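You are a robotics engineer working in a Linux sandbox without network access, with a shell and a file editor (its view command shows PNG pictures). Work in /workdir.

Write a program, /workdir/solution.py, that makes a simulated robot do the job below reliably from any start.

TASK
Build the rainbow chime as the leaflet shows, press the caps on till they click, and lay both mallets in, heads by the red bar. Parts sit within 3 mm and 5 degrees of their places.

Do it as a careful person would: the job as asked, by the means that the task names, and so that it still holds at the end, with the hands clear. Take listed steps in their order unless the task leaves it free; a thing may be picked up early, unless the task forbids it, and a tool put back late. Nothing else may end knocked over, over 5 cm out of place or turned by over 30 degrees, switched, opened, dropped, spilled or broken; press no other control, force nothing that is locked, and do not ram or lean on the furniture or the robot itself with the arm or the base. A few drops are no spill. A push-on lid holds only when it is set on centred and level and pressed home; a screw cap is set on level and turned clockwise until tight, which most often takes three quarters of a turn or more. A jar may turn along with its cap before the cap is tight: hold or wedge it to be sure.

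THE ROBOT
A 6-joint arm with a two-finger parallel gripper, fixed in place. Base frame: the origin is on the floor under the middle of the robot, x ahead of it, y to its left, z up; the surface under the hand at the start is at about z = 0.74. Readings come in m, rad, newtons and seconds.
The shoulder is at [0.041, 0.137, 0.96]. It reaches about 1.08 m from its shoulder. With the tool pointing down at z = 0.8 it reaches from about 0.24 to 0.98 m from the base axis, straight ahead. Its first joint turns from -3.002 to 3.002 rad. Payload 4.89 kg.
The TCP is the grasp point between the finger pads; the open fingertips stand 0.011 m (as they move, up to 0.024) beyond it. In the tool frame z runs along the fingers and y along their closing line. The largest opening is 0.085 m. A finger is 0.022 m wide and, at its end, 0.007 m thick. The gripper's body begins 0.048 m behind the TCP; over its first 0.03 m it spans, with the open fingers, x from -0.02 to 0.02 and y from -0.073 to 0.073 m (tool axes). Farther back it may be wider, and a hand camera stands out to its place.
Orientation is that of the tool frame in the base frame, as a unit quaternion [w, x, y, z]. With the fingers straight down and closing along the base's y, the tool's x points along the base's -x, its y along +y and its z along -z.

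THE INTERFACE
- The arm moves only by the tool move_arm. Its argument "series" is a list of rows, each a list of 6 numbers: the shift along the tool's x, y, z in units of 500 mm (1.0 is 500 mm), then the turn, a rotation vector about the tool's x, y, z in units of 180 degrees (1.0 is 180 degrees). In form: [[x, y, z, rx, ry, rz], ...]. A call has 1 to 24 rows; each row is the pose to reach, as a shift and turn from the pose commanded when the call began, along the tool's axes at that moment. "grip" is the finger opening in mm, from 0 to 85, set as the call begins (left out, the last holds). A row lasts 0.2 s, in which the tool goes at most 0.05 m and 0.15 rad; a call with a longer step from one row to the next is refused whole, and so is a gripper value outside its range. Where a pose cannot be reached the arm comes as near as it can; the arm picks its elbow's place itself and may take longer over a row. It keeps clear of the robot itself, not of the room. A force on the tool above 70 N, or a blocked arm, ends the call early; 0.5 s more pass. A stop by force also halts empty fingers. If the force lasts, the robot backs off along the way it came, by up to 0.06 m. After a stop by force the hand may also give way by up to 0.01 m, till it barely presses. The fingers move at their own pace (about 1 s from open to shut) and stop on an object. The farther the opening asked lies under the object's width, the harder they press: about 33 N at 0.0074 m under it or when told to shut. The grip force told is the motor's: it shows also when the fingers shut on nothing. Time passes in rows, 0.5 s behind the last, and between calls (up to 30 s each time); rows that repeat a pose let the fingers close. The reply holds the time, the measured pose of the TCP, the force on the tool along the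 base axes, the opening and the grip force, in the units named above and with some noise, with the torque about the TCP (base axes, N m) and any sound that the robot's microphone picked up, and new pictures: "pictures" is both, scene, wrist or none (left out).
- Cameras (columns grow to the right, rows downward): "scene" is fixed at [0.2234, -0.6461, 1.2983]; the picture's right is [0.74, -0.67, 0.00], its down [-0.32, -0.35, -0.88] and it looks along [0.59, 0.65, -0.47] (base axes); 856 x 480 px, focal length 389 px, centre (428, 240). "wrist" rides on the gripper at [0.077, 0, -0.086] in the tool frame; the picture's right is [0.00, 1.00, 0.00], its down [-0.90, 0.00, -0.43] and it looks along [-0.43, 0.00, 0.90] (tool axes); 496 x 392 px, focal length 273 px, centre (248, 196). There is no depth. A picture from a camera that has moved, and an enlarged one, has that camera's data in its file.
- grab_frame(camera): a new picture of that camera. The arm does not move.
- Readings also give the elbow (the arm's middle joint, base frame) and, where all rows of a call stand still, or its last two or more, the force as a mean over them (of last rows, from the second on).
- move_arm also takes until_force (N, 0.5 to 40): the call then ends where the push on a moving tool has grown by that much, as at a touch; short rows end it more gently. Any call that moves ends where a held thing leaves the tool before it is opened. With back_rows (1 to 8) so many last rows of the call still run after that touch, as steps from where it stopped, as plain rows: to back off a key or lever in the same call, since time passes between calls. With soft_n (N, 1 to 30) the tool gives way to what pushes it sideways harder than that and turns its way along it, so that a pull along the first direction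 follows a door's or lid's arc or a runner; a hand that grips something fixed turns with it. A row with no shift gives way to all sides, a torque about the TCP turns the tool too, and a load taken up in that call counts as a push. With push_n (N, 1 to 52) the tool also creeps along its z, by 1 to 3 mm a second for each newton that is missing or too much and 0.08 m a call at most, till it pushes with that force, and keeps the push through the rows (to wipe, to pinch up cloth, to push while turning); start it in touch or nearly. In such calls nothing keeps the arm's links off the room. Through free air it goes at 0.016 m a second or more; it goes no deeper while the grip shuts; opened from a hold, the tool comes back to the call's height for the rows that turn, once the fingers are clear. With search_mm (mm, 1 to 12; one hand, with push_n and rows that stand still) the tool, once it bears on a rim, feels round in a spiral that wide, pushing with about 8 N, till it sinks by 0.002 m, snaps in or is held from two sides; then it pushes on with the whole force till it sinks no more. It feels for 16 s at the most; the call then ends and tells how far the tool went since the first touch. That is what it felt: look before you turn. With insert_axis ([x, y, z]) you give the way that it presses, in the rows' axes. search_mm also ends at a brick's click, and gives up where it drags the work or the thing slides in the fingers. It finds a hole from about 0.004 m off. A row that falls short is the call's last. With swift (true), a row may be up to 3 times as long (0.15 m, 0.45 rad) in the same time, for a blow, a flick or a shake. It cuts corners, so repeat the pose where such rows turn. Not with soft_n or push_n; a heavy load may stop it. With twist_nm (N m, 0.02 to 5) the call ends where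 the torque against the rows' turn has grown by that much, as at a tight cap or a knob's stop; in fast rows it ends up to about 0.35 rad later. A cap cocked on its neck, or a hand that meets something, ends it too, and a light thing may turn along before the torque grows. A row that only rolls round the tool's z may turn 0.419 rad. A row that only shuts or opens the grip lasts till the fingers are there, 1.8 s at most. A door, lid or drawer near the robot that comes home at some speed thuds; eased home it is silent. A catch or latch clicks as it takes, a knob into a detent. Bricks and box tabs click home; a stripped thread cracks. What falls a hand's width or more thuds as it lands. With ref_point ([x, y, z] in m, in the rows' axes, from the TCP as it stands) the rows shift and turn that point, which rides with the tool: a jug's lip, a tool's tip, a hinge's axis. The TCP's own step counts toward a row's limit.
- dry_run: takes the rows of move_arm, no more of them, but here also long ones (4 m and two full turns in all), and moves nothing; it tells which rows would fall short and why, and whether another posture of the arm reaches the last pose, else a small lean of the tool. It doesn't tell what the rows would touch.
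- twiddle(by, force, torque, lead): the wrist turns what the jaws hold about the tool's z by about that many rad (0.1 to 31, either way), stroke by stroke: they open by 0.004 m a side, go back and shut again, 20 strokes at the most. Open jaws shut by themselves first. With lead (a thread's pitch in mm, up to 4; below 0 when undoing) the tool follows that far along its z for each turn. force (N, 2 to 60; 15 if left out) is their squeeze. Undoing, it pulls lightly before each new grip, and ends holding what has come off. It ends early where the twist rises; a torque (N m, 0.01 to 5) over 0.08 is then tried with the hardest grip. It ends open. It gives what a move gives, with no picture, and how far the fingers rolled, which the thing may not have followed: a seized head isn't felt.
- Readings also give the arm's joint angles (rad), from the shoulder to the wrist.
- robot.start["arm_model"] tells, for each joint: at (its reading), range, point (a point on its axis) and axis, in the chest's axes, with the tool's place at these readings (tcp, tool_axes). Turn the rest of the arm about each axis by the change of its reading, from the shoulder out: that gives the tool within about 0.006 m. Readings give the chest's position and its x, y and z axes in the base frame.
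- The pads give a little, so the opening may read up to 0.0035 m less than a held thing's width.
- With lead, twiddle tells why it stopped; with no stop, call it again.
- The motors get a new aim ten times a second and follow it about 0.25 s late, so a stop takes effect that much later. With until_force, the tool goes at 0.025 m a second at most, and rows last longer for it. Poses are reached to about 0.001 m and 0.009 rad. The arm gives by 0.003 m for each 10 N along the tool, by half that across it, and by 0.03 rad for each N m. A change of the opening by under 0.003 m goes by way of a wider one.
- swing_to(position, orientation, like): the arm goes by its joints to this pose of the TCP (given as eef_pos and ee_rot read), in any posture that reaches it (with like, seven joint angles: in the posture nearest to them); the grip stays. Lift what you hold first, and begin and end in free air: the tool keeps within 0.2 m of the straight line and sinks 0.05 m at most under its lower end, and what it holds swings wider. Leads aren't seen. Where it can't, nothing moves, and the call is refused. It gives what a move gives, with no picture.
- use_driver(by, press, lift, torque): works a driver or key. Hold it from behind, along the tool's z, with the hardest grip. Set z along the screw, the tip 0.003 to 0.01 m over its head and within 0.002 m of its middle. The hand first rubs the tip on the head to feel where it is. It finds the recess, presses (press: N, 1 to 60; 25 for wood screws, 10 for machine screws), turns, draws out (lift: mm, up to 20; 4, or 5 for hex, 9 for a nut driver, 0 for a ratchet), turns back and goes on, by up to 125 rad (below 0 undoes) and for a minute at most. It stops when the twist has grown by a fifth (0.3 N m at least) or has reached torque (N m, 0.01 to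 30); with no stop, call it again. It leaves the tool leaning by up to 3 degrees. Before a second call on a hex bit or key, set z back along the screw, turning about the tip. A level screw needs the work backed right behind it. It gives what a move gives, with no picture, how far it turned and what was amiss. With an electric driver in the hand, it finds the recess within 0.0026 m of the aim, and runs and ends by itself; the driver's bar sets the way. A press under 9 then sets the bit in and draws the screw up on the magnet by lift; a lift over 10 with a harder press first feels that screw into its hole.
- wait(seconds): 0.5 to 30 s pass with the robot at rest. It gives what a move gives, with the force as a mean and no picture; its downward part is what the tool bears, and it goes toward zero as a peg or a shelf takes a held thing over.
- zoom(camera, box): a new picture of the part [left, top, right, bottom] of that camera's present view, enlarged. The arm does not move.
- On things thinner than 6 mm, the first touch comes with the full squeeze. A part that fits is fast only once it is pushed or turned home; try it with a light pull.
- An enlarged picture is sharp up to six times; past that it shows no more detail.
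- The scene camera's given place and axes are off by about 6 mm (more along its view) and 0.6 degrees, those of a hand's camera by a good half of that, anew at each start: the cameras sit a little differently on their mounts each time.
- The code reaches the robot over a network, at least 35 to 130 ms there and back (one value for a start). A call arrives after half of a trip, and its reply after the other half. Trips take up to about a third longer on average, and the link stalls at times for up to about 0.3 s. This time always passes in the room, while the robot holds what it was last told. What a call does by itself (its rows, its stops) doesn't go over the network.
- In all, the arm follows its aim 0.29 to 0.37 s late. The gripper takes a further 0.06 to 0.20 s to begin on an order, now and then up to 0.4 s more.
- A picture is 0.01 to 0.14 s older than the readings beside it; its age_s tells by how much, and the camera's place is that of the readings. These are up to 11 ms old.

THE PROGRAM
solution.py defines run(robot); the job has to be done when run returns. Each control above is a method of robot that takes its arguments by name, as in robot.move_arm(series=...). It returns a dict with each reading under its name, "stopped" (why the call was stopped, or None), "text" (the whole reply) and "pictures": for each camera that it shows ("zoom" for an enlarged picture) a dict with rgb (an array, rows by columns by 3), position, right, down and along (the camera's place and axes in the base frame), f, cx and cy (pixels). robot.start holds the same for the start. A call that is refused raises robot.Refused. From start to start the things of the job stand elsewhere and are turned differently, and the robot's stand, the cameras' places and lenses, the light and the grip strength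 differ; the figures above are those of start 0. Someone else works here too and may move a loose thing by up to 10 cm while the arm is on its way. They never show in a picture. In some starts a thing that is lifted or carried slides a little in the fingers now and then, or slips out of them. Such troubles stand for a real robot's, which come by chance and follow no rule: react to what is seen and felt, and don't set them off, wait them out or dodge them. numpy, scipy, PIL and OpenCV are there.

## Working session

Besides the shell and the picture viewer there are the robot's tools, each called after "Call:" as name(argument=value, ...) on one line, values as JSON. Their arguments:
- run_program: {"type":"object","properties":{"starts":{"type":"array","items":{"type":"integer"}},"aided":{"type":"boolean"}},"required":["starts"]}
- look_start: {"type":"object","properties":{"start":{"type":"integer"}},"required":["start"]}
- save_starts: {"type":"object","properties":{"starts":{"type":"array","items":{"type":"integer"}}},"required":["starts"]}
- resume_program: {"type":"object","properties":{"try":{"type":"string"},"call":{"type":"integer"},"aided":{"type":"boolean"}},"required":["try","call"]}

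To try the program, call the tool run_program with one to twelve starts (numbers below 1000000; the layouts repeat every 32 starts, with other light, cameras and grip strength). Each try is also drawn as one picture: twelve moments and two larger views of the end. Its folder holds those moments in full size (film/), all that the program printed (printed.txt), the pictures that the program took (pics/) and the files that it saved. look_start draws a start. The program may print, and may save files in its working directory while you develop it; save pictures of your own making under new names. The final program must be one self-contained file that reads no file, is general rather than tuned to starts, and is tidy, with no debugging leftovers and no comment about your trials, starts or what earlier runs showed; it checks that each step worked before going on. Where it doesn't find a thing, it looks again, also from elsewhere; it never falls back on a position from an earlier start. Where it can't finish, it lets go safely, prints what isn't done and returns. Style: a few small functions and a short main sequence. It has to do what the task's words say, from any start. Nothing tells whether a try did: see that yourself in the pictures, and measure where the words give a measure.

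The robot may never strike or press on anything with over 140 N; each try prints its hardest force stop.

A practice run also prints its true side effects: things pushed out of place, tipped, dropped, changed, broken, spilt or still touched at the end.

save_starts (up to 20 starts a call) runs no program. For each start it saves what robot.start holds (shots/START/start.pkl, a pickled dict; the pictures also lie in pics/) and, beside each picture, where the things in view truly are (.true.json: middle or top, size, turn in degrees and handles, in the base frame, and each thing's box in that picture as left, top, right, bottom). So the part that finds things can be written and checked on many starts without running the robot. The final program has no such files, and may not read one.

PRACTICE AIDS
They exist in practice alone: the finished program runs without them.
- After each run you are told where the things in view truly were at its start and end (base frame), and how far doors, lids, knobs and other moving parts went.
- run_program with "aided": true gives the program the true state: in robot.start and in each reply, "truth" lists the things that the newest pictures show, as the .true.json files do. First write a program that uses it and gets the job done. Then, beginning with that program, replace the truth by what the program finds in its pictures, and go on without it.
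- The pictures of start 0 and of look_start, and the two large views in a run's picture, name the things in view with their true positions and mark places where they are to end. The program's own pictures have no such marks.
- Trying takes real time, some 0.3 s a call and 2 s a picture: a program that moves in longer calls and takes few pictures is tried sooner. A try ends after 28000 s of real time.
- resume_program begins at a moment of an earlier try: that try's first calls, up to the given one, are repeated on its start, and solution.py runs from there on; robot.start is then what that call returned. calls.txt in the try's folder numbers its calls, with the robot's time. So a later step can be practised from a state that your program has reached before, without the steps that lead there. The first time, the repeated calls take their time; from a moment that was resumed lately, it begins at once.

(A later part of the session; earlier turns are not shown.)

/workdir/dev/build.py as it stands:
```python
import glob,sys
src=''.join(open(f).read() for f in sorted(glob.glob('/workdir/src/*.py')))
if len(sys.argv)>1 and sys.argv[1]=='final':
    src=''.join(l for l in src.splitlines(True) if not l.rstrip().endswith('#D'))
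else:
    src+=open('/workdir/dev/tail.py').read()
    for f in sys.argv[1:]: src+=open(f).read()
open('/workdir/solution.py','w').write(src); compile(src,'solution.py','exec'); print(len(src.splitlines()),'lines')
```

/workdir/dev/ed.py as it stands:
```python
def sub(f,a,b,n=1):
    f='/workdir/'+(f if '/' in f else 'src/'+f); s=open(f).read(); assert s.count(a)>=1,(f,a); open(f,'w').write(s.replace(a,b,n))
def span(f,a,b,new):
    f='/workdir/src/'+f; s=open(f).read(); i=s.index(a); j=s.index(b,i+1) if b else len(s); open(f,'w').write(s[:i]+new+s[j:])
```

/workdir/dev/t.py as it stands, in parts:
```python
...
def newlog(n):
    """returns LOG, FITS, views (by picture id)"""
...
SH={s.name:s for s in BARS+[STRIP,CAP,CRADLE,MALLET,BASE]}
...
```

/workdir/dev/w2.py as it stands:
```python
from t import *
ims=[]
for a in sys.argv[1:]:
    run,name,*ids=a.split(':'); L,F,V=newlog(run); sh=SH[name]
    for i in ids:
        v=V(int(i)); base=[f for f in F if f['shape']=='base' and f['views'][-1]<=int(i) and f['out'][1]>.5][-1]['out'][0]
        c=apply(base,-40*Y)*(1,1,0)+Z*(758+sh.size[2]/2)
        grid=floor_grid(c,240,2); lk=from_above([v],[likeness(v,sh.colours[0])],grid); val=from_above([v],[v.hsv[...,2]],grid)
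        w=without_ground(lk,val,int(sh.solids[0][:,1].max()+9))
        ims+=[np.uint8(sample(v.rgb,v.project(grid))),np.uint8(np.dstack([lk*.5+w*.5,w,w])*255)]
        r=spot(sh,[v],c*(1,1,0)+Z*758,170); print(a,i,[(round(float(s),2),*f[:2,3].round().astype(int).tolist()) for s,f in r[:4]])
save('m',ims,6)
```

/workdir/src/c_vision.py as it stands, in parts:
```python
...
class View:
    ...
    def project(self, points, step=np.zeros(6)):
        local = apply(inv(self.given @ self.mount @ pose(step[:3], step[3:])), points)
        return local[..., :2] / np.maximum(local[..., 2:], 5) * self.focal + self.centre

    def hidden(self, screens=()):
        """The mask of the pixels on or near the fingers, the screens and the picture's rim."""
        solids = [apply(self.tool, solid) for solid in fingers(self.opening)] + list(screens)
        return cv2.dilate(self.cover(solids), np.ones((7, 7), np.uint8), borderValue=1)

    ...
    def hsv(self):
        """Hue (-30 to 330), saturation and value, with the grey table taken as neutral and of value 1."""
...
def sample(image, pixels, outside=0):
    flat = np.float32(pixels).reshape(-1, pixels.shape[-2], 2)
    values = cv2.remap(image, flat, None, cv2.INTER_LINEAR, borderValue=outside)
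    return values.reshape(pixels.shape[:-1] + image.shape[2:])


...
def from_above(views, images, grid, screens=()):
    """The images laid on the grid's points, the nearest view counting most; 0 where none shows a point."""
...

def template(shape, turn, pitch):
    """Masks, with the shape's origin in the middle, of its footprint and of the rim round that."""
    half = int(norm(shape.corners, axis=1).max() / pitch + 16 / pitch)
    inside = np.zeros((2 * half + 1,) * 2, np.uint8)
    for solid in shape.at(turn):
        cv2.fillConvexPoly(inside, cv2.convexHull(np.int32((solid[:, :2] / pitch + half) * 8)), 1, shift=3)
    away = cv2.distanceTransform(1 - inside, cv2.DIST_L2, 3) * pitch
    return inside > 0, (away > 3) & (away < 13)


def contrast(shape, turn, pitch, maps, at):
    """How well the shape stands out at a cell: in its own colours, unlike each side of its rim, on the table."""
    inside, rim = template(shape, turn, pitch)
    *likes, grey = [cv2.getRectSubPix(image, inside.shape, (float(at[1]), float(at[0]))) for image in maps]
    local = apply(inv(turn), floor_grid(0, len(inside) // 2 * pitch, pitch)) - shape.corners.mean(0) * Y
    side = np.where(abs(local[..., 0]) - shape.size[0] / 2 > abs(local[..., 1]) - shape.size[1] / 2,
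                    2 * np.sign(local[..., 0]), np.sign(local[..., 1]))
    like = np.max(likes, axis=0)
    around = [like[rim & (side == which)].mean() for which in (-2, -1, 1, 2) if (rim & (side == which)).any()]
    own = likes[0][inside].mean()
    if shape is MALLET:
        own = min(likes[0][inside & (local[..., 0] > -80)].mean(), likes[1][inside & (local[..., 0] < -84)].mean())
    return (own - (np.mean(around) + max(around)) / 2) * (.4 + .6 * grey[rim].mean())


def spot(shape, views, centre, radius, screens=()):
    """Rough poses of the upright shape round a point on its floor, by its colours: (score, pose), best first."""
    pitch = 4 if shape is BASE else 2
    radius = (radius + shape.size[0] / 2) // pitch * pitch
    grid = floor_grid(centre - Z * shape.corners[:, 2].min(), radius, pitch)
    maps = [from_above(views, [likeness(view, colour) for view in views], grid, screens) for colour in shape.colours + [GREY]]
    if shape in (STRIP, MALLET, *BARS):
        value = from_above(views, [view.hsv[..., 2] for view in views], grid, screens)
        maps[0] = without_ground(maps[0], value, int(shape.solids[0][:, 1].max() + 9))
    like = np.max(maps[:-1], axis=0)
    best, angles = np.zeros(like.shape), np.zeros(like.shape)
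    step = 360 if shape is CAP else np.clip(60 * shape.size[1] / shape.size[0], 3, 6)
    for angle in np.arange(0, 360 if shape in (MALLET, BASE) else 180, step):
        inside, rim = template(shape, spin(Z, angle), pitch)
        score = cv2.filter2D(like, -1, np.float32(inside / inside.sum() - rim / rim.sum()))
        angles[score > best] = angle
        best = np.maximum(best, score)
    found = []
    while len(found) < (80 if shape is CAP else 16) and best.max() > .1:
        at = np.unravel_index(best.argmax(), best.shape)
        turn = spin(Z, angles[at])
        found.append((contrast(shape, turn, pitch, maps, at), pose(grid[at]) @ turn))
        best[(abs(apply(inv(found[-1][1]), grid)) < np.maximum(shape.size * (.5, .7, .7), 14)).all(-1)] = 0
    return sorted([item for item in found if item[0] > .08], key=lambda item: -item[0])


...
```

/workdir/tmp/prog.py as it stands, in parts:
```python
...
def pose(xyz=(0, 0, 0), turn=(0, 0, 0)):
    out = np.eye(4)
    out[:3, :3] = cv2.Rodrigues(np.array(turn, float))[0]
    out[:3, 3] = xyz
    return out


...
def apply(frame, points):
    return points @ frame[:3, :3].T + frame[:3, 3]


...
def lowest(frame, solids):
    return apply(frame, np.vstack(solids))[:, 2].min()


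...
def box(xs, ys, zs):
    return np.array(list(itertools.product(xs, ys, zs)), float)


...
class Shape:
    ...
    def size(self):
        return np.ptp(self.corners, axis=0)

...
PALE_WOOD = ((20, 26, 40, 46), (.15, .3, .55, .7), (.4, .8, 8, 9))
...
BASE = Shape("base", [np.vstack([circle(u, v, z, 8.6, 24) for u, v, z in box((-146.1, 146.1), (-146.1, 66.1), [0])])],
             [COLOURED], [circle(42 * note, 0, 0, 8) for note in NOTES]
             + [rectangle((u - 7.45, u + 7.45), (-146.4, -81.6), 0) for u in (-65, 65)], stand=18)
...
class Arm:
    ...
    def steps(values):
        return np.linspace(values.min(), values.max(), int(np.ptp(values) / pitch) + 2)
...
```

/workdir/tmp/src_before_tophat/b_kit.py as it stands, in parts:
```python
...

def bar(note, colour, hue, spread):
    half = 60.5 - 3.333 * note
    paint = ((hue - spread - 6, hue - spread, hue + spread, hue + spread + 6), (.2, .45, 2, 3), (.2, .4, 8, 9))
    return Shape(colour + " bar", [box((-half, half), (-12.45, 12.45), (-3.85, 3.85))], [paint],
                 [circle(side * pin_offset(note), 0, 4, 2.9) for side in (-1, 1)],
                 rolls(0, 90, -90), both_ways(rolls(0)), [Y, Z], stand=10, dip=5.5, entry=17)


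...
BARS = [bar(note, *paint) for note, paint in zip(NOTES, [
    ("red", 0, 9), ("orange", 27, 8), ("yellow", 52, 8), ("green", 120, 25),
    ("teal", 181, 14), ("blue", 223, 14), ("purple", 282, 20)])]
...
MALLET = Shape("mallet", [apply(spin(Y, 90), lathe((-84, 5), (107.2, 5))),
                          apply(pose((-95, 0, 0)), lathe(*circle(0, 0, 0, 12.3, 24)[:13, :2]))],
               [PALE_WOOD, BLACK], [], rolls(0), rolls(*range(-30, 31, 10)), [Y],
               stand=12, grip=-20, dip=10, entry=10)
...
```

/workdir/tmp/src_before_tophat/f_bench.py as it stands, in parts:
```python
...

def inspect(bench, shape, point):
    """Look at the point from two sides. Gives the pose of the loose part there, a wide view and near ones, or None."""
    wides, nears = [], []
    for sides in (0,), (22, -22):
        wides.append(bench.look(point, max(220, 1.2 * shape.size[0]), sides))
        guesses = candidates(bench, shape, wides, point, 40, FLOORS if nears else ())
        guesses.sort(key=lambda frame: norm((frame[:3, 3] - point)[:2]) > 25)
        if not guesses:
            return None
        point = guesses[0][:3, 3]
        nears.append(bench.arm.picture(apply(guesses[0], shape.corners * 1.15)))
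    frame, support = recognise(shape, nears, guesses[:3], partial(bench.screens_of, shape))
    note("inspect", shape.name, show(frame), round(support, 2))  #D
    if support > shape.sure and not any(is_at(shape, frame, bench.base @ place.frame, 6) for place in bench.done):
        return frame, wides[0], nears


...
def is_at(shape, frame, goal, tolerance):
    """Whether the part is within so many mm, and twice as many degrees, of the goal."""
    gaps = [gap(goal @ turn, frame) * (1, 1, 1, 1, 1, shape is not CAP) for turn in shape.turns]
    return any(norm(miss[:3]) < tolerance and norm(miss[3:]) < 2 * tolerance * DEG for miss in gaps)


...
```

View /workdir/tmp/m.png

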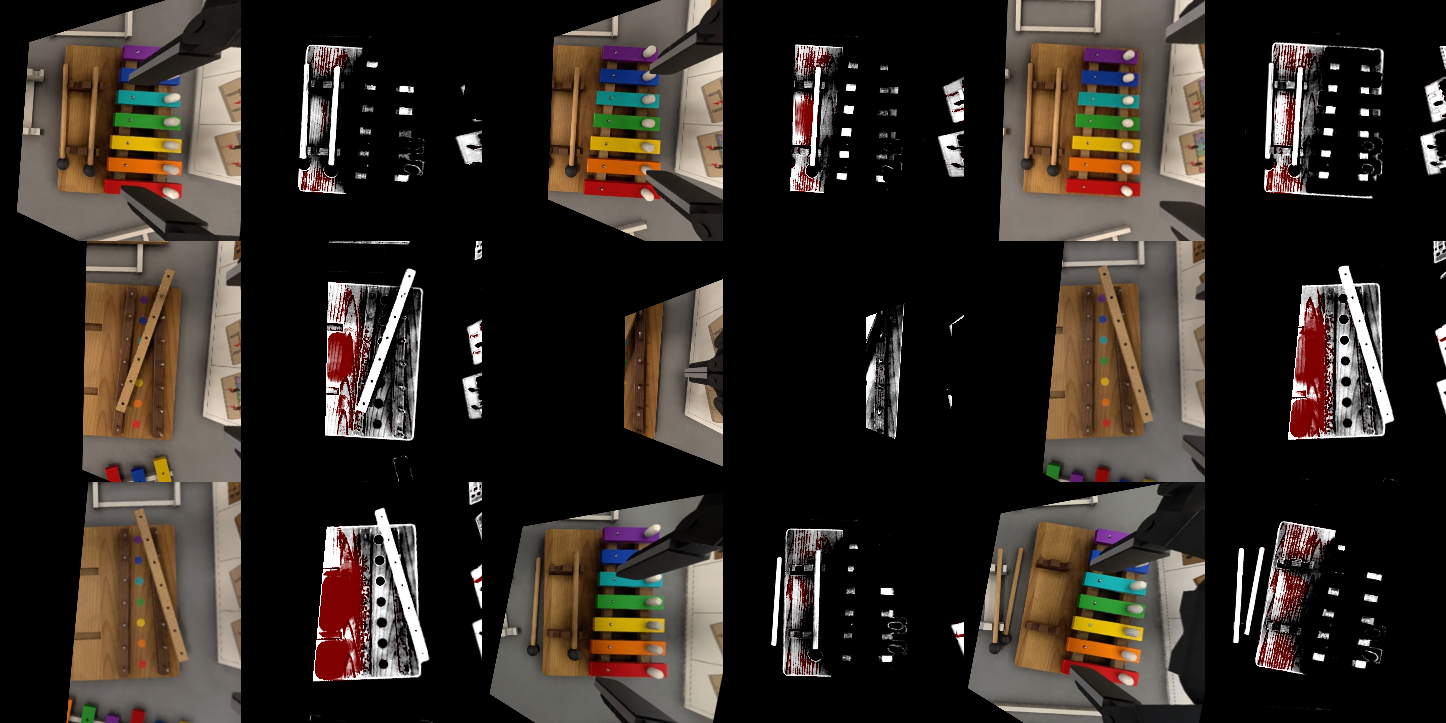

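```bash
cd /workdir/dev; cp /workdir/tmp/src_before_tophat/c_vision.py ../src/c_vision.py; cat > w3.py <<'EOF'
from t import *
for d in sorted(glob.glob('/workdir/runs/01[2-5]*/log.pkl')):
    run=d.split('/')[-2]; L,F,V=newlog(run); out={}
    for f in F:
        if f['out'][1]<.6 or f['shape'] not in('cork strip','mallet','base','orange bar','cradle'): continue
        if f['by'] in ('measure','take'): continue
        for i in f['views']:
            if f['shape']!='base' and f['by']!='is_seated': i=i-1
            v=V(i)
            if v.focal>350: continue
            pts={'base':box(np.r_[-140:-80:8,-50:50:8,80:140:8],np.r_[-145:-75:8],[0]),'cork strip':box(np.r_[-130:130:5],[-5,5],[4]),'mallet':box(np.r_[-70:100:5],[0],[5]),'orange bar':box(np.r_[-60:60:5],[-7,7],[4]),'cradle':box(np.r_[-30:30:3],[-4,0,4],[5])}[f['shape']]
            px=v.project(apply(f['out'][0],pts)); ok=sample(v.hidden(),px,1)==0
            if ok.sum()>15: out.setdefault(f['shape'],[]).append(np.median(sample(v.hsv,px)[ok],axis=0))
        if len(out.get('base',[]))>60: break
    print(run[4:],*[f"{k[:4]} H{np.median(x,0)[0]:.0f} S{np.min(x,0)[1]:.2f}-{np.max(x,0)[1]:.2f} V{np.min(x,0)[2]:.2f}-{np.median(x,0)[2]:.2f}-{np.max(x,0)[2]:.2f}|" for k,x in sorted(out.items())])
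EOF
python w3.py
```

```text
start35 base H33 S0.46-0.66 V0.99-1.44-1.77| crad H23 S0.57-0.73 V0.53-0.66-0.84|
start36 base H34 S0.45-0.58 V1.01-1.54-1.86| crad H24 S0.54-0.66 V0.60-0.80-1.02|
start32 base H33 S0.43-0.62 V0.91-1.58-2.28| cork H33 S0.43-0.50 V1.01-1.33-1.70| oran H28 S0.99-0.99 V1.33-1.54-1.74|
start33 base H33 S0.47-0.62 V0.82-1.35-1.74| cork H34 S0.45-0.50 V1.16-1.29-1.61|
start32 base H33 S0.43-0.63 V0.77-1.50-2.36| cork H33 S0.43-0.50 V1.06-1.32-1.69| crad H23 S0.59-0.70 V0.52-0.57-0.80| mall H32 S0.46-0.52 V1.15-1.32-1.42| oran H28 S0.99-0.99 V1.31-1.52-1.74|
start33 base H33 S0.46-0.62 V0.81-1.39-1.75| cork H34 S0.42-0.57 V0.70-1.03-1.62|
start33 base H33 S0.47-0.62 V0.82-1.31-1.75| cork H33 S0.33-0.64 V0.66-1.38-1.61| crad H23 S0.60-0.63 V0.60-0.65-0.81| mall H32 S0.48-0.53 V1.30-1.39-1.51| oran H28 S0.99-0.99 V1.59-1.77-1.94|
start35 base H33 S0.45-0.66 V0.84-1.45-1.85| cork H33 S0.43-0.45 V1.30-1.54-1.71| crad H22 S0.57-0.74 V0.48-0.58-0.78| mall H32 S0.49-0.54 V1.27-1.47-1.56| oran H25 S0.99-0.99 V1.37-1.62-1.86|
start37 base H33 S0.47-0.63 V0.83-1.44-2.15| cork H33 S0.43-0.46 V1.38-1.46-1.64| crad H22 S0.56-0.67 V0.40-0.60-0.67| mall H32 S0.48-0.53 V1.26-1.44-1.52| oran H27 S0.99-0.99 V1.34-1.70-1.82|
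start38 base H33 S0.44-0.63 V0.79-1.42-1.93| cork H34 S0.41-0.45 V1.34-1.42-1.63| crad H24 S0.56-0.70 V0.47-0.63-0.73| mall H32 S0.46-0.51 V1.35-1.39-1.59| oran H28 S0.99-0.99 V1.46-1.60-1.74|
```

```bash
cd /workdir/dev; python - <<'EOF'
from ed import *
sub('c_vision.py','''def template(''','''def standing_out(like, value):
    """A map of likeness that, on a ground of the same colour, keeps only the narrow and brighter things."""
    ground = np.clip(cv2.blur(like, (25, 25)) * 4 - 1.4, 0, 1)
    plain = cv2.morphologyEx(cv2.blur(value, (3, 3)), cv2.MORPH_OPEN, cv2.getStructuringElement(cv2.MORPH_ELLIPSE, (11, 11)))
    return like * (1 - ground * np.clip(1 - (value / (plain + 1e-3) - 1.05) * 6, 0, 1))


def template(''')
sub('c_vision.py','''    like = np.max(maps[:-1], axis=0)
''','''    if PALE_WOOD in shape.colours:
        maps[0] = standing_out(maps[0], from_above(views, [view.hsv[..., 2] for view in views], grid, screens))
    like = np.max(maps[:-1], axis=0)
''')
EOF
sed -i 's/w=without_ground(lk,val,.*/w=standing_out(lk,val)/' w2.py
python w2.py 015_start33:mallet:328:330:331 "015_start33:cork strip:25:47" "015_start38:cork strip:25:29" "015_start35:mallet:296" "015_start37:mallet:307"; grep -h 'inspect cork' ../runs/01[0-5]*/notes.txt | awk '{printf "%s ", $NF}' | tr ' ' '\n' | sort -n | tr '\n' ' '; echo; grep -h 'inspect mallet' ../runs/01[0-5]*/notes.txt | awk '{printf "%s ", $NF}' | tr ' ' '\n' | sort -n | tr '\n' ' '; echo;  grep -h 'inspect cradle' ../runs/01[0-5]*/notes.txt | awk '{printf "%s ", $NF}' | tr ' ' '\n' | sort -n | tr '\n' ' '
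```

```text
015_start33:mallet:328:330:331 328 [(0.16, 716, 36), (0.09, 656, 22)]
015_start33:mallet:328:330:331 330 [(0.16, 714, 34)]
015_start33:mallet:328:330:331 331 [(0.13, 714, 34), (0.11, 656, 24)]
015_start33:cork strip:25:47 25 [(0.3, 724, -219), (0.26, 872, 47), (0.26, 818, -21), (0.2, 798, 175)]
015_start33:cork strip:25:47 47 [(0.23, 870, 57), (0.12, 820, 75)]
015_start38:cork strip:25:29 25 [(0.35, 857, -183), (0.24, 821, 25), (0.21, 853, 63), (0.16, 725, 225)]
015_start38:cork strip:25:29 29 [(0.6, 805, -183), (0.25, 821, 27), (0.22, 853, 63), (0.18, 735, 225)]
015_start35:mallet:296 296 [(0.17, 673, 98), (0.13, 595, 90)]
015_start37:mallet:307 307 [(0.38, 643, 114)]
0.17 0.3 0.34 0.37 0.38 0.39 0.42 0.48 0.49 0.53 0.57 0.58 0.68 0.68 0.7 0.72 0.72 0.73 0.74 0.74 0.74 0.74 0.75 0.76 0.76 0.76 0.76 0.77 0.77 0.77 0.77 0.77 0.77 0.77 0.77 0.77 0.77 0.78 0.78 0.78 0.78 0.78 0.78 0.78 0.78 0.79 0.79 0.8 0.8 0.8 0.8 0.8 0.8 0.8 0.8 0.81 0.81 0.81 0.81 0.81 0.82 0.82 0.83 0.83 0.83 0.83 0.83 0.84 0.85 0.86 0.86 
0.69 0.72 0.72 0.73 0.73 0.74 0.74 0.75 0.77 0.78 0.79 0.81 0.81 0.82 0.82 0.82 0.82 0.83 0.83 0.83 0.84 0.84 0.84 0.84 0.84 0.86 
0.14 0.15 0.16 0.22 0.35 0.46 0.5 0.5 0.52 0.55 0.56 0.58 0.59 0.61 0.63 0.63 0.64 0.64 0.64 0.65 0.65 0.66 0.66 0.67 0.67 0.67 0.68 0.68 0.68 0.69 0.69 0.69 0.69 0.69 0.7 0.7 0.7 0.7 0.71 0.71 0.72 0.72 0.73 0.75 
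```

View /workdir/tmp/m.png

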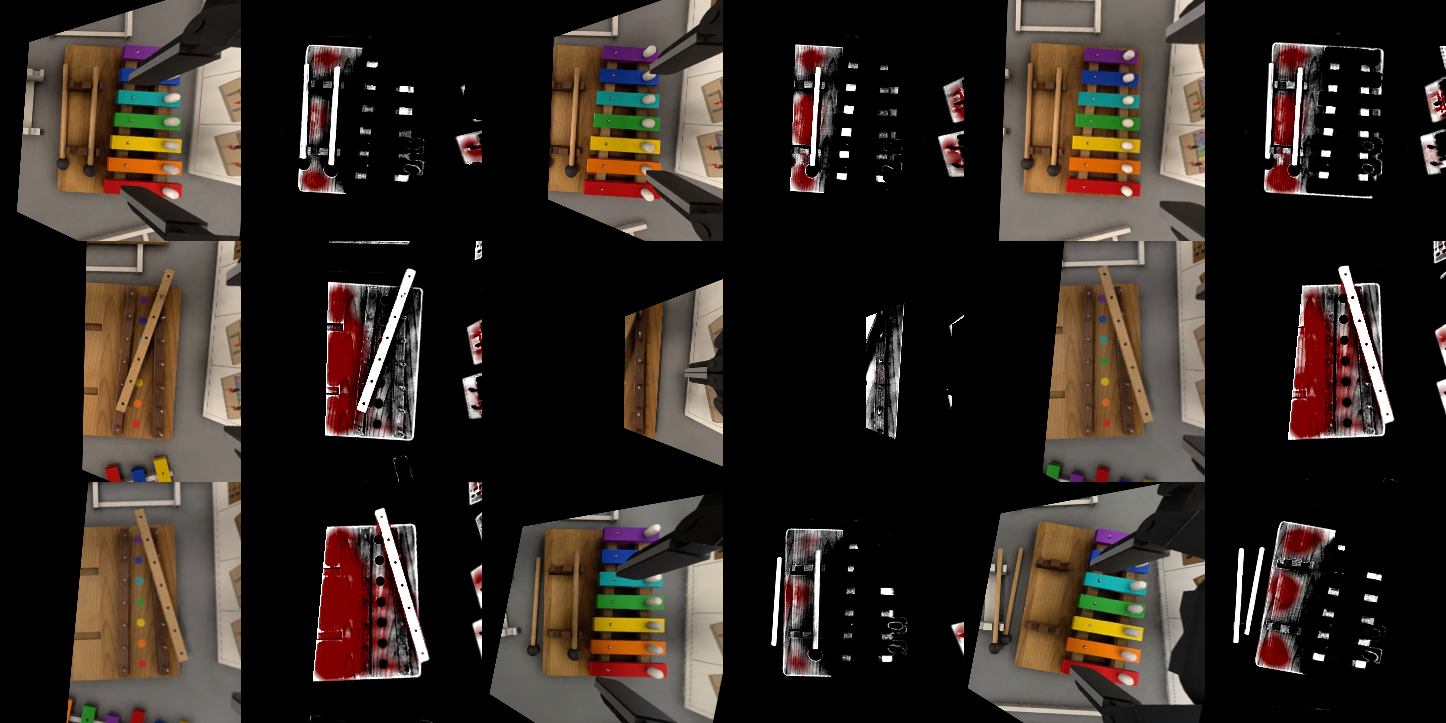

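```bash
cd /workdir/dev; cp /workdir/tmp/src_before_tophat/c_vision.py ../src/c_vision.py; python - <<'EOF'
from ed import *
span('c_vision.py','    like = np.max(likes, axis=0)\n    around','\n\ndef spot','''    owns, steps = [], []
    for like, zone in zip(likes, [local[..., 0] > -80, local[..., 0] < -84] if shape is MALLET else [True]):
        sides = [rim & zone & (side == which) for which in (-2, -1, 1, 2)]
        around = [like[cells].mean() for cells in sides if cells.any()]
        owns.append(like[inside & zone].mean())
        steps.append(owns[-1] - (np.mean(around) + max(around)) / 2)
    return min(*owns, np.mean(steps)) * (.4 + .6 * grey[rim].mean())
''')
sub('b_kit.py','def bar(note, colour, hue, spread):','def bar(note, colour, hue, spread, palest=.2):')
sub('b_kit.py','(.2, .45, 2, 3), (.2, .4, 8, 9))','(palest, palest + .25, 2, 3), (.2, .4, 8, 9))')
sub('b_kit.py','("orange", 27, 8)','("orange", 27, 8, .58)')
EOF
sed -i 's/w=standing_out(lk,val)/w=from_above([v],[likeness(v,sh.colours[-1])],grid)/' w2.py
python w2.py 015_start33:mallet:328:329:330:331 "015_start35:mallet:296:297" "015_start37:mallet:307"; grep -H -E 'inspect (cork|.* bar)' ../runs/01[0-5]*/notes.txt | awk '$NF>.4 && $NF<.68' | cut -c9-140 | sed 's/  */ /g;s/.notes.txt//'
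```

```text
015_start33:mallet:328:329:330:331 328 [(0.25, 694, -84), (0.17, 654, 22), (0.16, 680, -100), (0.12, 662, -110)]
015_start33:mallet:328:329:330:331 329 [(0.25, 690, -88), (0.2, 654, 16), (0.19, 716, 38), (0.12, 1008, 104)]
015_start33:mallet:328:329:330:331 330 [(0.12, 1014, 4)]
015_start33:mallet:328:329:330:331 331 [(0.18, 656, 16), (0.09, 1022, 4)]
015_start35:mallet:296:297 296 [(0.31, 593, 90), (0.23, 673, 98), (0.16, 579, 198)]
015_start35:mallet:296:297 297 [(0.28, 591, 92), (0.2, 671, 100), (0.17, 931, 220)]
015_start37:mallet:307 307 [(0.48, 643, 114), (0.25, 707, 144), (0.24, 671, 114), (0.16, 633, 222)]
010_start10: 346.6 c235 p82 inspect teal bar [583.6 295.4 751.8 -5.3 -0.8 82. ] 0.64
010_start10: 423.7 c285 p96 inspect blue bar [830.2 259.6 754.5 0.7 -0.9 82. ] 0.65
010_start10: 468.5 c314 p104 inspect purple bar [731.3 274. 754.1 -0.4 -0.6 82. ] 0.63
010_start11: 418.8 c284 p98 inspect purple bar [804.2 425.1 751.5 -6.5 -0.5 81.6] 0.63
010_start8: 271.6 c183 p66 inspect yellow bar [804.6 393.9 752.9 -4. -0.3 82.1] 0.6
011_start33: 149.5 c111 p44 inspect cork strip [ 739.1 -157.8 763.9 0.3 -3. 157.9] 0.58
011_start35: 279.9 c205 p78 inspect yellow bar [799.6 217.2 804. 0.3 -2.5 27.7] 0.63
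015_start33: 85.4 c68 p33 inspect cork strip [881.1 51.9 742.6 -80.2 5.3 92. ] 0.48
015_start33: 120.7 c88 p42 inspect cork strip [ 882.5 48.8 746. -101.6 -3.8 94.9] 0.53
015_start33: 139.1 c98 p46 inspect cork strip [880.4 51.7 737.5 10. 5.9 91.9] 0.57
015_start33: 161.8 c110 p50 inspect cork strip [877.3 62.8 746.1 0. -0. 93.7] 0.49
015_start37: 76.3 c63 p28 inspect cork strip [848.2 -29.2 748.9 93.2 1. 9.8] 0.42
```

```bash
cd /workdir/dev; python - <<'EOF'
from ed import *
sub('f_bench.py','''    if support > shape.sure and not any(is_at(shape, frame, bench.base @ place.frame, 6) for place in bench.done):
''','''    if support > shape.sure and is_loose(bench, shape, frame):
''')
sub('f_bench.py','''def inspect(''','''def is_loose(bench, shape, frame):
    """Whether a loose part can lie so: not in the table, not in the base and not at a filled place."""
    in_base = (abs(apply(inv(bench.base), frame[:3, 3]) - (0, -40, -15)) < (*BASE.size[:2] / 2 + 1, 15)).all()
    return (lowest(frame, shape.solids) > bench.table - 4.5 and not in_base
            and not any(is_at(shape, frame, bench.base @ place.frame, 6) for place in bench.done))


def inspect(''')
EOF
python build.py hook_drop.py; python - <<'EOF'
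from t import *
import re
lo=[]
for d in sorted(glob.glob('/workdir/runs/01[0-5]*/notes.txt')):
    for l in open(d):
        m=re.search(r'inspect (.*) \[(.*)\] (.*)',l)
        if m and float(m[3])>.55:
            n=np.array(m[2].split(),float); T=pose(n[:3],Rotation.from_euler('xyz',n[3:],degrees=True).as_rotvec())
            lo.append((round(lowest(T,SH[m[1]].solids)-740,1),m[1],float(m[3])))
print(len(lo),sorted(lo)[:12])
EOF
```

```text
1277 lines
357 [(np.float64(-22.2), 'cork strip', 0.57), (np.float64(-2.9), 'cap', 0.68), (np.float64(-2.0), 'cork strip', 0.68), (np.float64(-1.9), 'cradle', 0.58), (np.float64(-1.9), 'mallet', 0.73), (np.float64(-1.9), 'mallet', 0.73), (np.float64(-1.9), 'mallet', 0.78), (np.float64(-1.9), 'yellow bar', 0.8), (np.float64(-1.9), 'yellow bar', 0.81), (np.float64(-1.9), 'yellow bar', 0.82), (np.float64(-1.9), 'yellow bar', 0.82), (np.float64(-1.8), 'cradle', 0.64)]
```

Call:
run_program(starts=[33,39,40,41], aided=true)

```text
start 33: the program ran to its end; ended at 2510 s after 1876 calls; force stops 0; side effects: none; picture: runs/016_start33/film.png
truly, at the start (base frame, m): chime base middle [0.766, 0.028, 0.769], turned -86.0 degrees; cork strip middle [0.723, -0.177, 0.754], turned 1.0 degrees; cork strip middle [0.724, -0.224, 0.754], turned 1.0 degrees; red chime bar middle [0.764, 0.315, 0.754], turned -104.0 degrees; orange chime bar middle [0.619, 0.351, 0.754], turned -104.0 degrees; yellow chime bar middle [0.861, 0.291, 0.754], turned -104.0 degrees; green chime bar middle [0.667, 0.339, 0.754], turned -104.0 degrees; teal chime bar middle [0.57, 0.363, 0.754], turned -104.0 degrees; blue chime bar middle [0.813, 0.303, 0.754], turned -104.0 degrees; purple chime bar middle [0.716, 0.327,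 0.754], turned -104.0 degrees; mallet cradle middle [0.859, -0.352, 0.754], turned 50.0 degrees; mallet cradle middle [0.746, -0.461, 0.754], turned 47.0 degrees; chime mallet middle [0.564, -0.003, 0.764], turned -86.0 degrees; chime mallet middle [0.601, 0.0, 0.764], turned -86.0 degrees; pin cap middle [0.86, -0.288, 0.747], turned 79.0 degrees; pin cap middle [0.854, -0.416, 0.747], turned -147.0 degrees
truly, at the end (base frame, m): chime base middle [0.766, 0.028, 0.769], turned -87.0 degrees; cork strip middle [0.772, 0.028, 0.776], turned 96.0 degrees; cork strip middle [0.839, 0.074, 0.776], turned -89.0 degrees; red chime bar middle [0.798, 0.156, 0.784], turned -177.0 degrees; orange chime bar middle [0.8, 0.114, 0.784], turned -176.0 degrees; yellow chime bar middle [0.803, 0.072, 0.784], turned -177.0 degrees; green chime bar middle [0.806, 0.031, 0.784], turned -177.0 degrees; teal chime bar middle [0.808, -0.011, 0.784], turned -177.0 degrees; blue chime bar middle [0.811, -0.053, 0.784], turned -177.0 degrees; purple chime bar middle [0.813, -0.096, 0.781], turned -177.0 degrees; mallet cradle middle [0.688, 0.088, 0.764], turned 94.0 degrees; mallet cradle middle [0.716, -0.061, 0.765], turned 85.0 degrees; chime mallet middle [0.55, 0.21, 0.745], turned -2.0 degrees; chime mallet middle [0.67, 0.218, 0.749], turned 178.0 degrees; pin cap middle [0.84, -0.052, 0.797], turned 99.0 degrees; pin cap middle [0.841, -0.094, 0.797], turned -113.0 degrees
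Stopped: no loose cradle was found. Not built in: cradle, mallet, mallet.
troubles 23 calls 1877

start 39: the program ran to its end; ended at 1211 s after 931 calls; force stops 0; side effects: none; picture: runs/016_start39/film.png
truly, at the start (base frame, m): chime base middle [0.78, 0.098, 0.769], turned -101.0 degrees; cork strip middle [0.712, -0.117, 0.754], turned 0.0 degrees; cork strip middle [0.712, -0.164, 0.754], turned 0.0 degrees; red chime bar middle [0.768, 0.409, 0.754], turned -97.0 degrees; orange chime bar middle [0.62, 0.427, 0.754], turned -97.0 degrees; yellow chime bar middle [0.868, 0.397, 0.754], turned -97.0 degrees; green chime bar middle [0.669, 0.421, 0.754], turned -97.0 degrees; teal chime bar middle [0.57, 0.433, 0.754], turned -97.0 degrees; blue chime bar middle [0.818, 0.403, 0.754], turned -97.0 degrees; purple chime bar middle [0.719, 0.415, 0.754], turned -97.0 degrees; mallet cradle middle [0.571, -0.249, 0.754], turned -93.0 degrees; mallet cradle middle [0.679, -0.287, 0.754], turned -105.0 degrees; chime mallet middle [0.549, 0.061, 0.764], turned -93.0 degrees; chime mallet middle [0.586, 0.059, 0.764], turned -93.0 degrees; pin cap middle [0.86, -0.226, 0.747], turned -129.0 degrees; pin cap middle [0.952, -0.286, 0.747], turned -32.0 degrees
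truly, at the end (base frame, m): chime base middle [0.78, 0.098, 0.769], turned -101.0 degrees; cork strip middle [0.852, 0.084, 0.776], turned 77.0 degrees; cork strip middle [0.786, 0.097, 0.776], turned 82.0 degrees; red chime bar middle [0.843, 0.214, 0.784], turned 169.0 degrees; orange chime bar middle [0.835, 0.173, 0.784], turned 169.0 degrees; yellow chime bar middle [0.827, 0.132, 0.784], turned 169.0 degrees; green chime bar middle [0.819, 0.09, 0.784], turned 169.0 degrees; teal chime bar middle [0.812, 0.049, 0.784], turned 169.0 degrees; blue chime bar middle [0.804, 0.008, 0.784], turned 169.0 degrees; purple chime bar middle [0.795, -0.034, 0.784], turned 169.0 degrees; mallet cradle middle [0.571, -0.249, 0.754], turned -93.0 degrees; mallet cradle middle [0.679, -0.287, 0.754], turned -105.0 degrees; chime mallet middle [0.549, 0.061, 0.764], turned -93.0 degrees; chime mallet middle [0.586, 0.059, 0.764], turned -93.0 degrees; pin cap middle [0.852, 0.084, 0.797], turned -110.0 degrees; pin cap middle [0.833, 0.002, 0.797], turned -26.0 degrees
Stopped: no loose cap was found. Not built in: cap, cradle, cradle, mallet, mallet.
troubles 4 calls 932

start 40: the program ran to its end; ended at 172 s after 127 calls; force stops 0; side effects: none; picture: runs/016_start40/film.png
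truly, at the start (base frame, m): chime base middle [0.738, 0.124, 0.769], turned -92.0 degrees; cork strip middle [0.66, -0.116, 0.754], turned 0.0 degrees; cork strip middle [0.661, -0.163, 0.754], turned 0.0 degrees; red chime bar middle [0.705, 0.408, 0.754], turned -98.0 degrees; orange chime bar middle [0.556, 0.429, 0.754], turned -98.0 degrees; yellow chime bar middle [0.804, 0.394, 0.754], turned -98.0 degrees; green chime bar middle [0.606, 0.422, 0.754], turned -98.0 degrees; teal chime bar middle [0.507, 0.436, 0.754], turned -98.0 degrees; blue chime bar middle [0.754, 0.401, 0.754], turned -98.0 degrees; purple chime bar middle [0.655, 0.415, 0.754], turned -98.0 degrees; mallet cradle middle [0.54, -0.265, 0.754], turned 175.0 degrees; mallet cradle middle [0.587, -0.249, 0.754], turned 173.0 degrees; chime mallet middle [0.486, 0.02, 0.764], turned -82.0 degrees; chime mallet middle [0.522, 0.025, 0.764], turned -82.0 degrees; pin cap middle [0.732, -0.22, 0.747], turned 168.0 degrees; pin cap middle [0.795, -0.27, 0.747], turned -107.0 degrees
truly, at the end (base frame, m): chime base middle [0.766, 0.188, 0.773], turned -106.0 degrees; cork strip middle [0.803, 0.137, 0.779], turned 57.0 degrees; cork strip middle [0.661, -0.163, 0.754], turned 0.0 degrees; red chime bar middle [0.698, 0.416, 0.754], turned -114.0 degrees; orange chime bar middle [0.556, 0.429, 0.754], turned -98.0 degrees; yellow chime bar middle [0.804, 0.392, 0.763], turned -99.0 degrees; green chime bar middle [0.606, 0.422, 0.754], turned -98.0 degrees; teal chime bar middle [0.507, 0.436, 0.754], turned -98.0 degrees; blue chime bar middle [0.76, 0.412, 0.754], turned -90.0 degrees; purple chime bar middle [0.655, 0.415, 0.754], turned -98.0 degrees; mallet cradle middle [0.54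, -0.265, 0.754], turned 175.0 degrees; mallet cradle middle [0.587, -0.249, 0.754], turned 173.0 degrees; chime mallet middle [0.486, 0.02, 0.764], turned -82.0 degrees; chime mallet middle [0.522, 0.025, 0.764], turned -82.0 degrees; pin cap middle [0.732, -0.22, 0.747], turned 168.0 degrees; pin cap middle [0.795, -0.27, 0.747], turned -107.0 degrees
Stopped: the base is lost from sight. Not built in: cork strip, cork strip, red bar, orange bar, yellow bar, green bar, teal bar, blue bar, purple bar, cap, cap, cap, cap, cap, cap, cap, cradle, cradle, mallet, mallet.
troubles 2 calls 128

start 41: the program ran to its end; ended at 1366 s after 986 calls; force stops 0; side effects: none; picture: runs/016_start41/film.png
truly, at the start (base frame, m): chime base middle [0.788, -0.06, 0.769], turned -91.0 degrees; cork strip middle [0.762, -0.267, 0.754], turned 0.0 degrees; cork strip middle [0.762, -0.314, 0.754], turned 0.0 degrees; red chime bar middle [0.848, 0.23, 0.754], turned -106.0 degrees; orange chime bar middle [0.704, 0.271, 0.754], turned -106.0 degrees; yellow chime bar middle [0.944, 0.203, 0.754], turned -106.0 degrees; green chime bar middle [0.752, 0.258, 0.754], turned -106.0 degrees; teal chime bar middle [0.656, 0.285, 0.754], turned -106.0 degrees; blue chime bar middle [0.896, 0.216, 0.754], turned -106.0 degrees; purple chime bar middle [0.8, 0.244, 0.754], turned -106.0 degrees; mallet cradle middle [0.634, -0.366, 0.754], turned 73.0 degrees; mallet cradle middle [0.715, -0.447, 0.754], turned 119.0 degrees; chime mallet middle [0.581, -0.027, 0.764], turned -91.0 degrees; chime mallet middle [0.618, -0.027, 0.764], turned -91.0 degrees; pin cap middle [0.889, -0.393, 0.747], turned -19.0 degrees; pin cap middle [1.0, -0.464, 0.747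], turned 172.0 degrees
truly, at the end (base frame, m): chime base middle [0.788, -0.06, 0.769], turned -91.0 degrees; cork strip middle [0.862, -0.061, 0.776], turned -93.0 degrees; cork strip middle [0.795, -0.06, 0.776], turned -88.0 degrees; red chime bar middle [0.83, 0.065, 0.784], turned 179.0 degrees; orange chime bar middle [0.829, 0.023, 0.784], turned 179.0 degrees; yellow chime bar middle [0.829, -0.018, 0.784], turned 179.0 degrees; green chime bar middle [0.829, -0.059, 0.784], turned 179.0 degrees; teal chime bar middle [0.827, -0.102, 0.784], turned 180.0 degrees; blue chime bar middle [0.828, -0.144, 0.784], turned 179.0 degrees; purple chime bar middle [0.826, -0.187, 0.784], turned 179.0 degrees; mallet cradle middle [0.715, 0.006, 0.764], turned 89.0 degrees; mallet cradle middle [0.713, -0.123, 0.764], turned 89.0 degrees; chime mallet middle [0.731, -0.052, 0.774], turned -91.0 degrees; chime mallet middle [0.696, -0.051, 0.774], turned -91.0 degrees; pin cap middle [0.859, -0.102, 0.797], turned -4.0 degrees; pin cap middle [0.855, -0.186, 0.797], turned -179.0 degrees
troubles 13 calls 987
```

```bash
cd /workdir/dev; python odd.py 016_start33 125 | grep -v -E ' felt ' | head -70
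```

```text
== 016_start33
cork   68.2 c54 p24 DROP cork strip 8 of 13 over [48. 3. 86.]
cork   68.2 c54 p24 TROUBLE cork strip 41.5 [812.7 -16.8 843.5 -0.2 0. -68.1]
cork   72.8 c60 p28 inspect cork strip [878.9 15.3 752.5 -0. -0.1 93.8] 0.37
cork   82.8 c68 p33 inspect cork strip [ 735.4 175.5 754. -102.2 0.6 3.7] 0.43
cork   91.7 c74 p37 inspect cork strip [880.9 51.5 743.7 98.8 2.3 93.1] 0.54
cork   168.8 c124 p58 plan cork strip False [810.4 -85.7 800.3 -8.4 -0. -59.8] [0. 0. 1.] 6.8 18.4
cork   177.0 c127 p59 pregrasp [ -0.5 -10.86 -2.59] 0.78 [ 6.13 0.01 -0.37 3.33 -0.06 -1.02] 0.74
cork   177.0 c127 p59 TROUBLE cork strip 19.599999999999998 [815.4 -82.5 834.9 -8.4 -0.2 -59.7]
cork   203.7 c148 p72 inspect cork strip [873.4 60. 749.9 0. 0.2 93.5] 0.43
cork   212.3 c154 p76 inspect cork strip [805.2 -83.5 781.1 91.8 -0.1 120.2] 0.43
cork   219.2 c160 p80 inspect cork strip [878.9 14.7 753.1 -0. -0.6 93.9] 0.38
cork   229.2 c168 p85 inspect cork strip [878. 22.8 755. 77.3 -1.9 94.2] 0.43
cork   237.3 c174 p89 inspect cork strip [603.3 -56.1 765.7 -95.9 0.1 93.6] 0.46
cork   237.3 c174 p89 plan cork strip False [597.5 -55.6 788.7 14. -5.8 -87.9] [-0. -0. -1.] 4.9 17.2
cork   253.8 c181 p90 blocked on the way down [ 0.64 -0.11 -5.92]
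cork   254.9 c182 p90 TROUBLE cork strip 19.3 [587.8 -53.2 821.3 14.4 -5.8 -87.8]
cork   261.3 c189 p94 inspect cork strip [595.3 32.3 775. 80.3 -6.5 95.3] 0.41
cork   271.4 c197 p99 inspect cork strip [604.1 -32.6 756.5 84.3 -1.5 94. ] 0.54
cork   271.4 c197 p99 plan cork strip False [ 611.3 -103. 775.8 6.4 -6. 93.1] [-0. -0. -1.] 13.2 24.2
cork   283.7 c200 p100 pregrasp [ 1.62 1.79 -1.13] 0.37 [-0.14 4.26 -0.59 0.22 -0.13 -0.93] 0.5
cork   293.8 c207 p100 TROUBLE cork strip 9.799999999999999 [ 610.6 -102.9 811.1 6.7 -5. 93. ]
cork   293.8 c207 p100 park [570. 235.3 779.8 -35. -0. 0. ] part [638.4 220.2 757.6 42.9 3.9 -2.3] 43
cork   312.2 c220 p104 inspect cork strip [567.5 220.7 743.7 -95.3 -1.6 -2. ] 0.42
cork   321.5 c228 p109 inspect cork strip [642. 217.9 746.9 -84.9 2.1 178.1] 0.54
cork   338.6 c240 p117 inspect cork strip [568.6 -60.6 762.1 82.4 -1.5 94.3] 0.53
cork   338.6 c240 p117 plan cork strip False [566.1 -25.7 783.2 -0.4 -0. -85.9] [0. 0. 1.] 9.8 21.5
cork   356.9 c248 p118 TROUBLE cork strip 9.5 [566.3 -25.8 812.4 -0.5 -1. -85.9]
cork   356.9 c248 p118 park [606.3 205.7 783.6 35.1 4.9 3.4] part [ 638.4 220.2 763.1 46.8 -6. -175.5] 47
cork   383.5 c269 p127 inspect cork strip [611.8 215.4 751.9 0.1 -0.2 -1.2] 0.38
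cork   391.6 c275 p131 inspect cork strip [ 729.9 173.1 752.2 -124.8 0.5 3.6] 0.39
cork   421.4 c295 p144 inspect cork strip [716.6 215.8 750.4 -85.2 1.5 177.9] 0.4
cork   448.6 c313 p156 inspect cork strip [ 799.5 -123.7 780.1 -122.8 -0.7 -176.6] 0.43
cork   467.7 c327 p165 plan cork strip False [808.2 -80.9 797.9 -10.2 -0. -59.9] [0. 0. 1.] 8.3 19.9
cork   475.7 c330 p166 pregrasp [ -0.66 -10.09 -3.32] 0.84 [ 0.15 3.96 -0.48 2.07 0.09 1.05] 0.66
cork   475.7 c330 p166 TROUBLE cork strip 19.0 [813.5 -77.5 832.6 -10.2 -0.2 -59.9]
cork   481.2 c337 p170 inspect cork strip [801.7 -76.9 780.9 90.5 -0. 120.2] 0.47
cork   481.2 c337 p170 plan cork strip False [804.3 -75.4 800.9 8.5 0. 120.2] [-0. -0. -1.] 4.0 16.8
cork   491.3 c340 p171 pregrasp [ 1.65 -8.86 -2.02] 0.8 [-0.82 0.99 -0.32 3.52 0.01 0.06] 0.64
cork   491.3 c340 p171 TROUBLE cork strip 18.700000000000003 [809.2 -72. 836. 8.6 -0.1 120.3]
cork   498.6 c347 p175 inspect cork strip [800. -74.1 780.9 90.4 -0.1 120.2] 0.47
cork   498.6 c347 p175 plan cork strip False [803.7 -71. 802.6 -12.5 -5.9 -58.5] [0. 0. 1.] 8.1 18.3
cork   506.7 c350 p176 pregrasp [ 4.19 -3.15 -0.52] 0.46 [ 5.27 -0.45 0.09 -0.13 0.01 0. ] 0.49
cork   515.7 c356 p176 TROUBLE cork strip 7.9 [801.7 -66.5 833.7 -12.5 -5.9 -58.5]
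cork   515.7 c356 p176 park [ 598.7 -301.9 778.4 35. -0. -40. ] part [ 606.4 -291.8 760.3 42.8 -5. 143.5] 43
cork   532.7 c369 p180 plan cork strip False [ 592.4 -279.5 769. 15.7 0. -36.3] [-0. -0. -1.] 11.0 22.7
cork   540.9 c372 p181 pregrasp [ 0.05 10.38 -2.93] 0.75 [ 1.91 10.46 -2.82 -3.55 -0.04 -0.01] 0.03
cork   550.7 c379 p181 TROUBLE cork strip 8.1 [ 594.3 -275.5 798.8 18.7 0.1 -35.9]
cork   550.7 c379 p181 park [563.9 164.8 779.7 -35.1 4.9 56.6] part [ 574.4 156.2 760.7 -46.8 -5. -123.6] 47
cork   569.5 c392 p185 plan cork strip False [ 576.8 149.6 776.6 -7.9 5.9 -123.3] [0. 0. 1.] 5.6 18.1
cork   578.9 c395 p186 pregrasp [-0.66 -9.29 -2.08] 0.85 [ 0.27 1.08 -0.48 3.51 -0.05 -0.11] 0.78
cork   588.9 c402 p186 TROUBLE cork strip 8.0 [ 576.2 150.1 797.1 -10.6 5.8 -123.3]
cork   588.9 c402 p186 park [ 597.7 -300.4 772.2 35. -0. -40. ] part [ 606.4 -291.8 754.8 47. 2.6 138.7] 47
cork   607.1 c415 p190 plan cork strip False [ 606.2 -290. 768.7 -0.5 0. -40.3] [0. 0. 1.] 6.5 17.8
cork   613.8 c418 p191 pregrasp [-0.35 -9.78 -2.32] 0.88 [ 9.33 1.81 -0.56 5.3 -0. -0.12] 0.63
cork   621.6 c423 p191 TROUBLE cork strip 7.9 [ 606.5 -289.4 795.2 -3.4 -0.1 -40.4]
cork   621.6 c423 p191 park [ 596.4 -300.6 779.1 35.1 4.9 -56.6] part [ 606.4 -291.8 760.5 46.8 -4.9 123.5] 47
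yellow 790.3 c552 p233 DROP yellow bar 5 of 10 over [-106. 22. 85.]
yellow 790.3 c552 p233 TROUBLE yellow bar 50.5 [821.1 136.8 842.7 0. 4.7 25.4]
teal   894.7 c635 p260 DROP teal bar 1 of 11 over [-240. -157. 84.]
teal   894.7 c635 p260 TROUBLE teal bar 50.3 [634.9 260.4 841.4 -0.7 -0. 56.6]
purple 1015.2 c736 p299 seated [ 0.84 -0.4 -2.6 1.05 7.37 -0.24] 0.74 purple bar
purple 1016.9 c739 p301 seated [ 2.18 -0.29 -1.62 0.4 5.77 -0.25] 0.58 purple bar
purple 1055.4 c780 p319 seated [ 0.23 -0.3 -2.64 1.17 7.44 -0.45] 0.73 purple bar
purple 1057.2 c783 p321 seated [ 1.98 0.03 -1.54 0.61 4.64 -0.38] 0.59 purple bar
purple 1099.5 c827 p339 seated [ 0.4 -1.11 0.55 -0.49 0.49 -0.3 ] 0.4 purple bar
cap    1147.0 c866 p354 DROP cap 3 of 16 over [ 240. -198. 85.]
cap    1147.0 c866 p354 TROUBLE cap 39.9 [ 621.4 -221.1 842.9 -0.1 -0. -24.1]
cap    1230.1 c935 p380 pregrasp [-0.05 0.13 0.35] 0.1 [-0. 0.02 0.04 0.03 -0. -1.35] 0.58
cap    1230.1 c935 p380 TROUBLE cap 25.5 [ 678.9 -290. 800.2 -0.2 -0.1 -31. ]
```

```bash
cd /workdir/dev; python odd.py 016_start39 125 | grep -v -E ' felt '; grep -A40 DROP ../runs/016_start40/notes.txt | cut -c1-170 | sed 's/  */ /g'
```

```text
== 016_start39
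cork   115.1 c85 p32 DROP cork strip 2 of 11 over [170. -50. 85.]
cork   115.1 c85 p32 TROUBLE cork strip 41.300000000000004 [738.7 -67.8 842.3 -0.5 0.6 30. ]
red    207.4 c156 p58 DROP red bar 6 of 13 over [-194. -43. 83.]
red    207.4 c156 p58 TROUBLE red bar 50.1 [814.1 288.1 840.9 -1.3 -0.6 25.1]
blue   430.0 c314 p104 DROP blue bar 6 of 13 over [-66. -26. 85.]
blue   430.0 c314 p104 TROUBLE blue bar 50.2 [806.9 159.6 842.2 -2.8 0.2 25.3]
cap    553.9 c412 p143 DROP cap 8 of 12 over [-49. 19. 84.]
cap    553.9 c412 p143 TROUBLE cap 39.699999999999996 [847.3 134.7 841.4 -0.7 0.2 -1.6]
cap    998.9 c762 p306 inspect cap [ 563.6 -7.3 767. -109.7 70.9 70.5] 0.4
cap    1205.2 c930 p416 FAILED no loose cap was found
cap    1210.7 c931 p416 end cpu 204 low inspects 45
 71.3 c54 p24 DROP cork strip 10 of 12 over [-0. 33. 85.]
 71.3 c54 p24 TROUBLE cork strip 41.099999999999994 [811.8 121.8 842.6 0.1 0.7 85.9]
 74.4 c56 p25 spot cork strip [(0.32, 796.0, 91.0, 753.0), (0.25, 686.0, 143.0, 753.0), (0.21, 700.0, 147.0, 753.0), (0.21, 690.0, 273.0, 753.0), (0.2, 752.0, -45.0, 753
 76.3 c59 p27 spot cork strip [(0.41, 790.0, 85.0, 775.0), (0.39, 784.0, 83.0, 791.0), (0.34, 790.0, 65.0, 753.0), (0.25, 790.0, 71.0, 761.0), (0.22, 940.0, 129.0, 753.0
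 76.3 c60 p28 inspect cork strip [788.7 84.3 775.6 0.4 0. 71.7] 0.88
 76.3 c60 p28 plan cork strip True [799.8 117.5 796.8 0.4 -0. 71.7] [0. 1. 0.] 4.8 5.7
 81.7 c63 p29 pregrasp [-0.16 0.15 1.35] 0.86 [ 0.08 0.1 0.24 0.08 0.04 -0.01] 0.87
 91.2 c66 p29 gripped 19.8 34.3 [ 0.2 -1.52 -0.64] [ 4.7 -2. 0.1]
 93.1 c68 p30 hold [ 0.67 -0.59 -0.76] [-0.08 1.55 -0.04] [0.8] 0.8 19.8
 95.7 c71 p31 base check [-1.29 -1.26 0.02 -0. 0. -0.06] 0.24
 99.2 c73 p32 overview [-0.58 0.07 -0. -0. -0. -0.35] 0.15
 102.6 c77 p34 base [ 786.3 149.4 757.5 -0. 0. -114.6] [0.78]
 102.6 c77 p34 TROUBLE cork strip 84.8 [ 745.2 167.5 1000.5 0.2 -0. 12.5]
 103.8 c79 p35 spot cork strip [(0.32, 783.0, 100.0, 754.0), (0.31, 859.0, 136.0, 754.0), (0.27, 823.0, 298.0, 754.0), (0.21, 781.0, 216.0, 754.0), (0.2, 877.0, 206.0, 75
 105.9 c82 p37 spot cork strip [(0.32, 781.0, 94.0, 754.0), (0.32, 781.0, 110.0, 776.0), (0.31, 779.0, 118.0, 792.0), (0.29, 857.0, 136.0, 754.0), (0.23, 781.0, 100.0, 76
 105.9 c83 p38 inspect cork strip [780.8 109.8 776.1 0.1 0.1 48.9] 0.85
 105.9 c83 p38 plan cork strip True [805. 135.1 797.2 4.1 0. 48.9] [0. 1. 0.] 4.6 5.1
 110.9 c86 p39 pregrasp [-0.42 -0.14 0.64] 0.87 [-0.15 -0.07 -0.15 0.33 0.01 0.02] 0.86
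 120.5 c89 p39 gripped 19.8 35.0 [ 0.01 -1.96 -0.55] [ 3.1 -1.2 -0.6]
 122.4 c91 p40 hold [-3.27 -1.14 -1.26] [0.21 1.36 0.83] [0.8, 0.79] 0.8 19.9
 125.0 c94 p41 base check [-2.6 -0.11 0.02 -0. 0. -0.11] 0.22
 127.7 c96 p42 overview [-2.62 4.65 0. 0. -0. 0.31] 0.16
 131.1 c100 p44 base [ 804.4 178.5 757.6 -0. -0. -105.7] [0.45]
 133.8 c102 p45 base [750.3 270.9 757.5 0. 0. 170.2] [0.25]
 160.9 c122 p55 base [ 803.7 178.2 757.6 -0. -0. -105.7] [0.43]
 163.7 c124 p56 base [750.8 261.9 757.5 -0. -0. 163.3] [0.24]
 168.7 c126 p57 base [1042.2 -81.7 757.5 0. -0. -121.2] [0.26]
 168.7 c126 p57 FAILED the base is lost from sight
 172.0 c127 p57 end cpu 19
```

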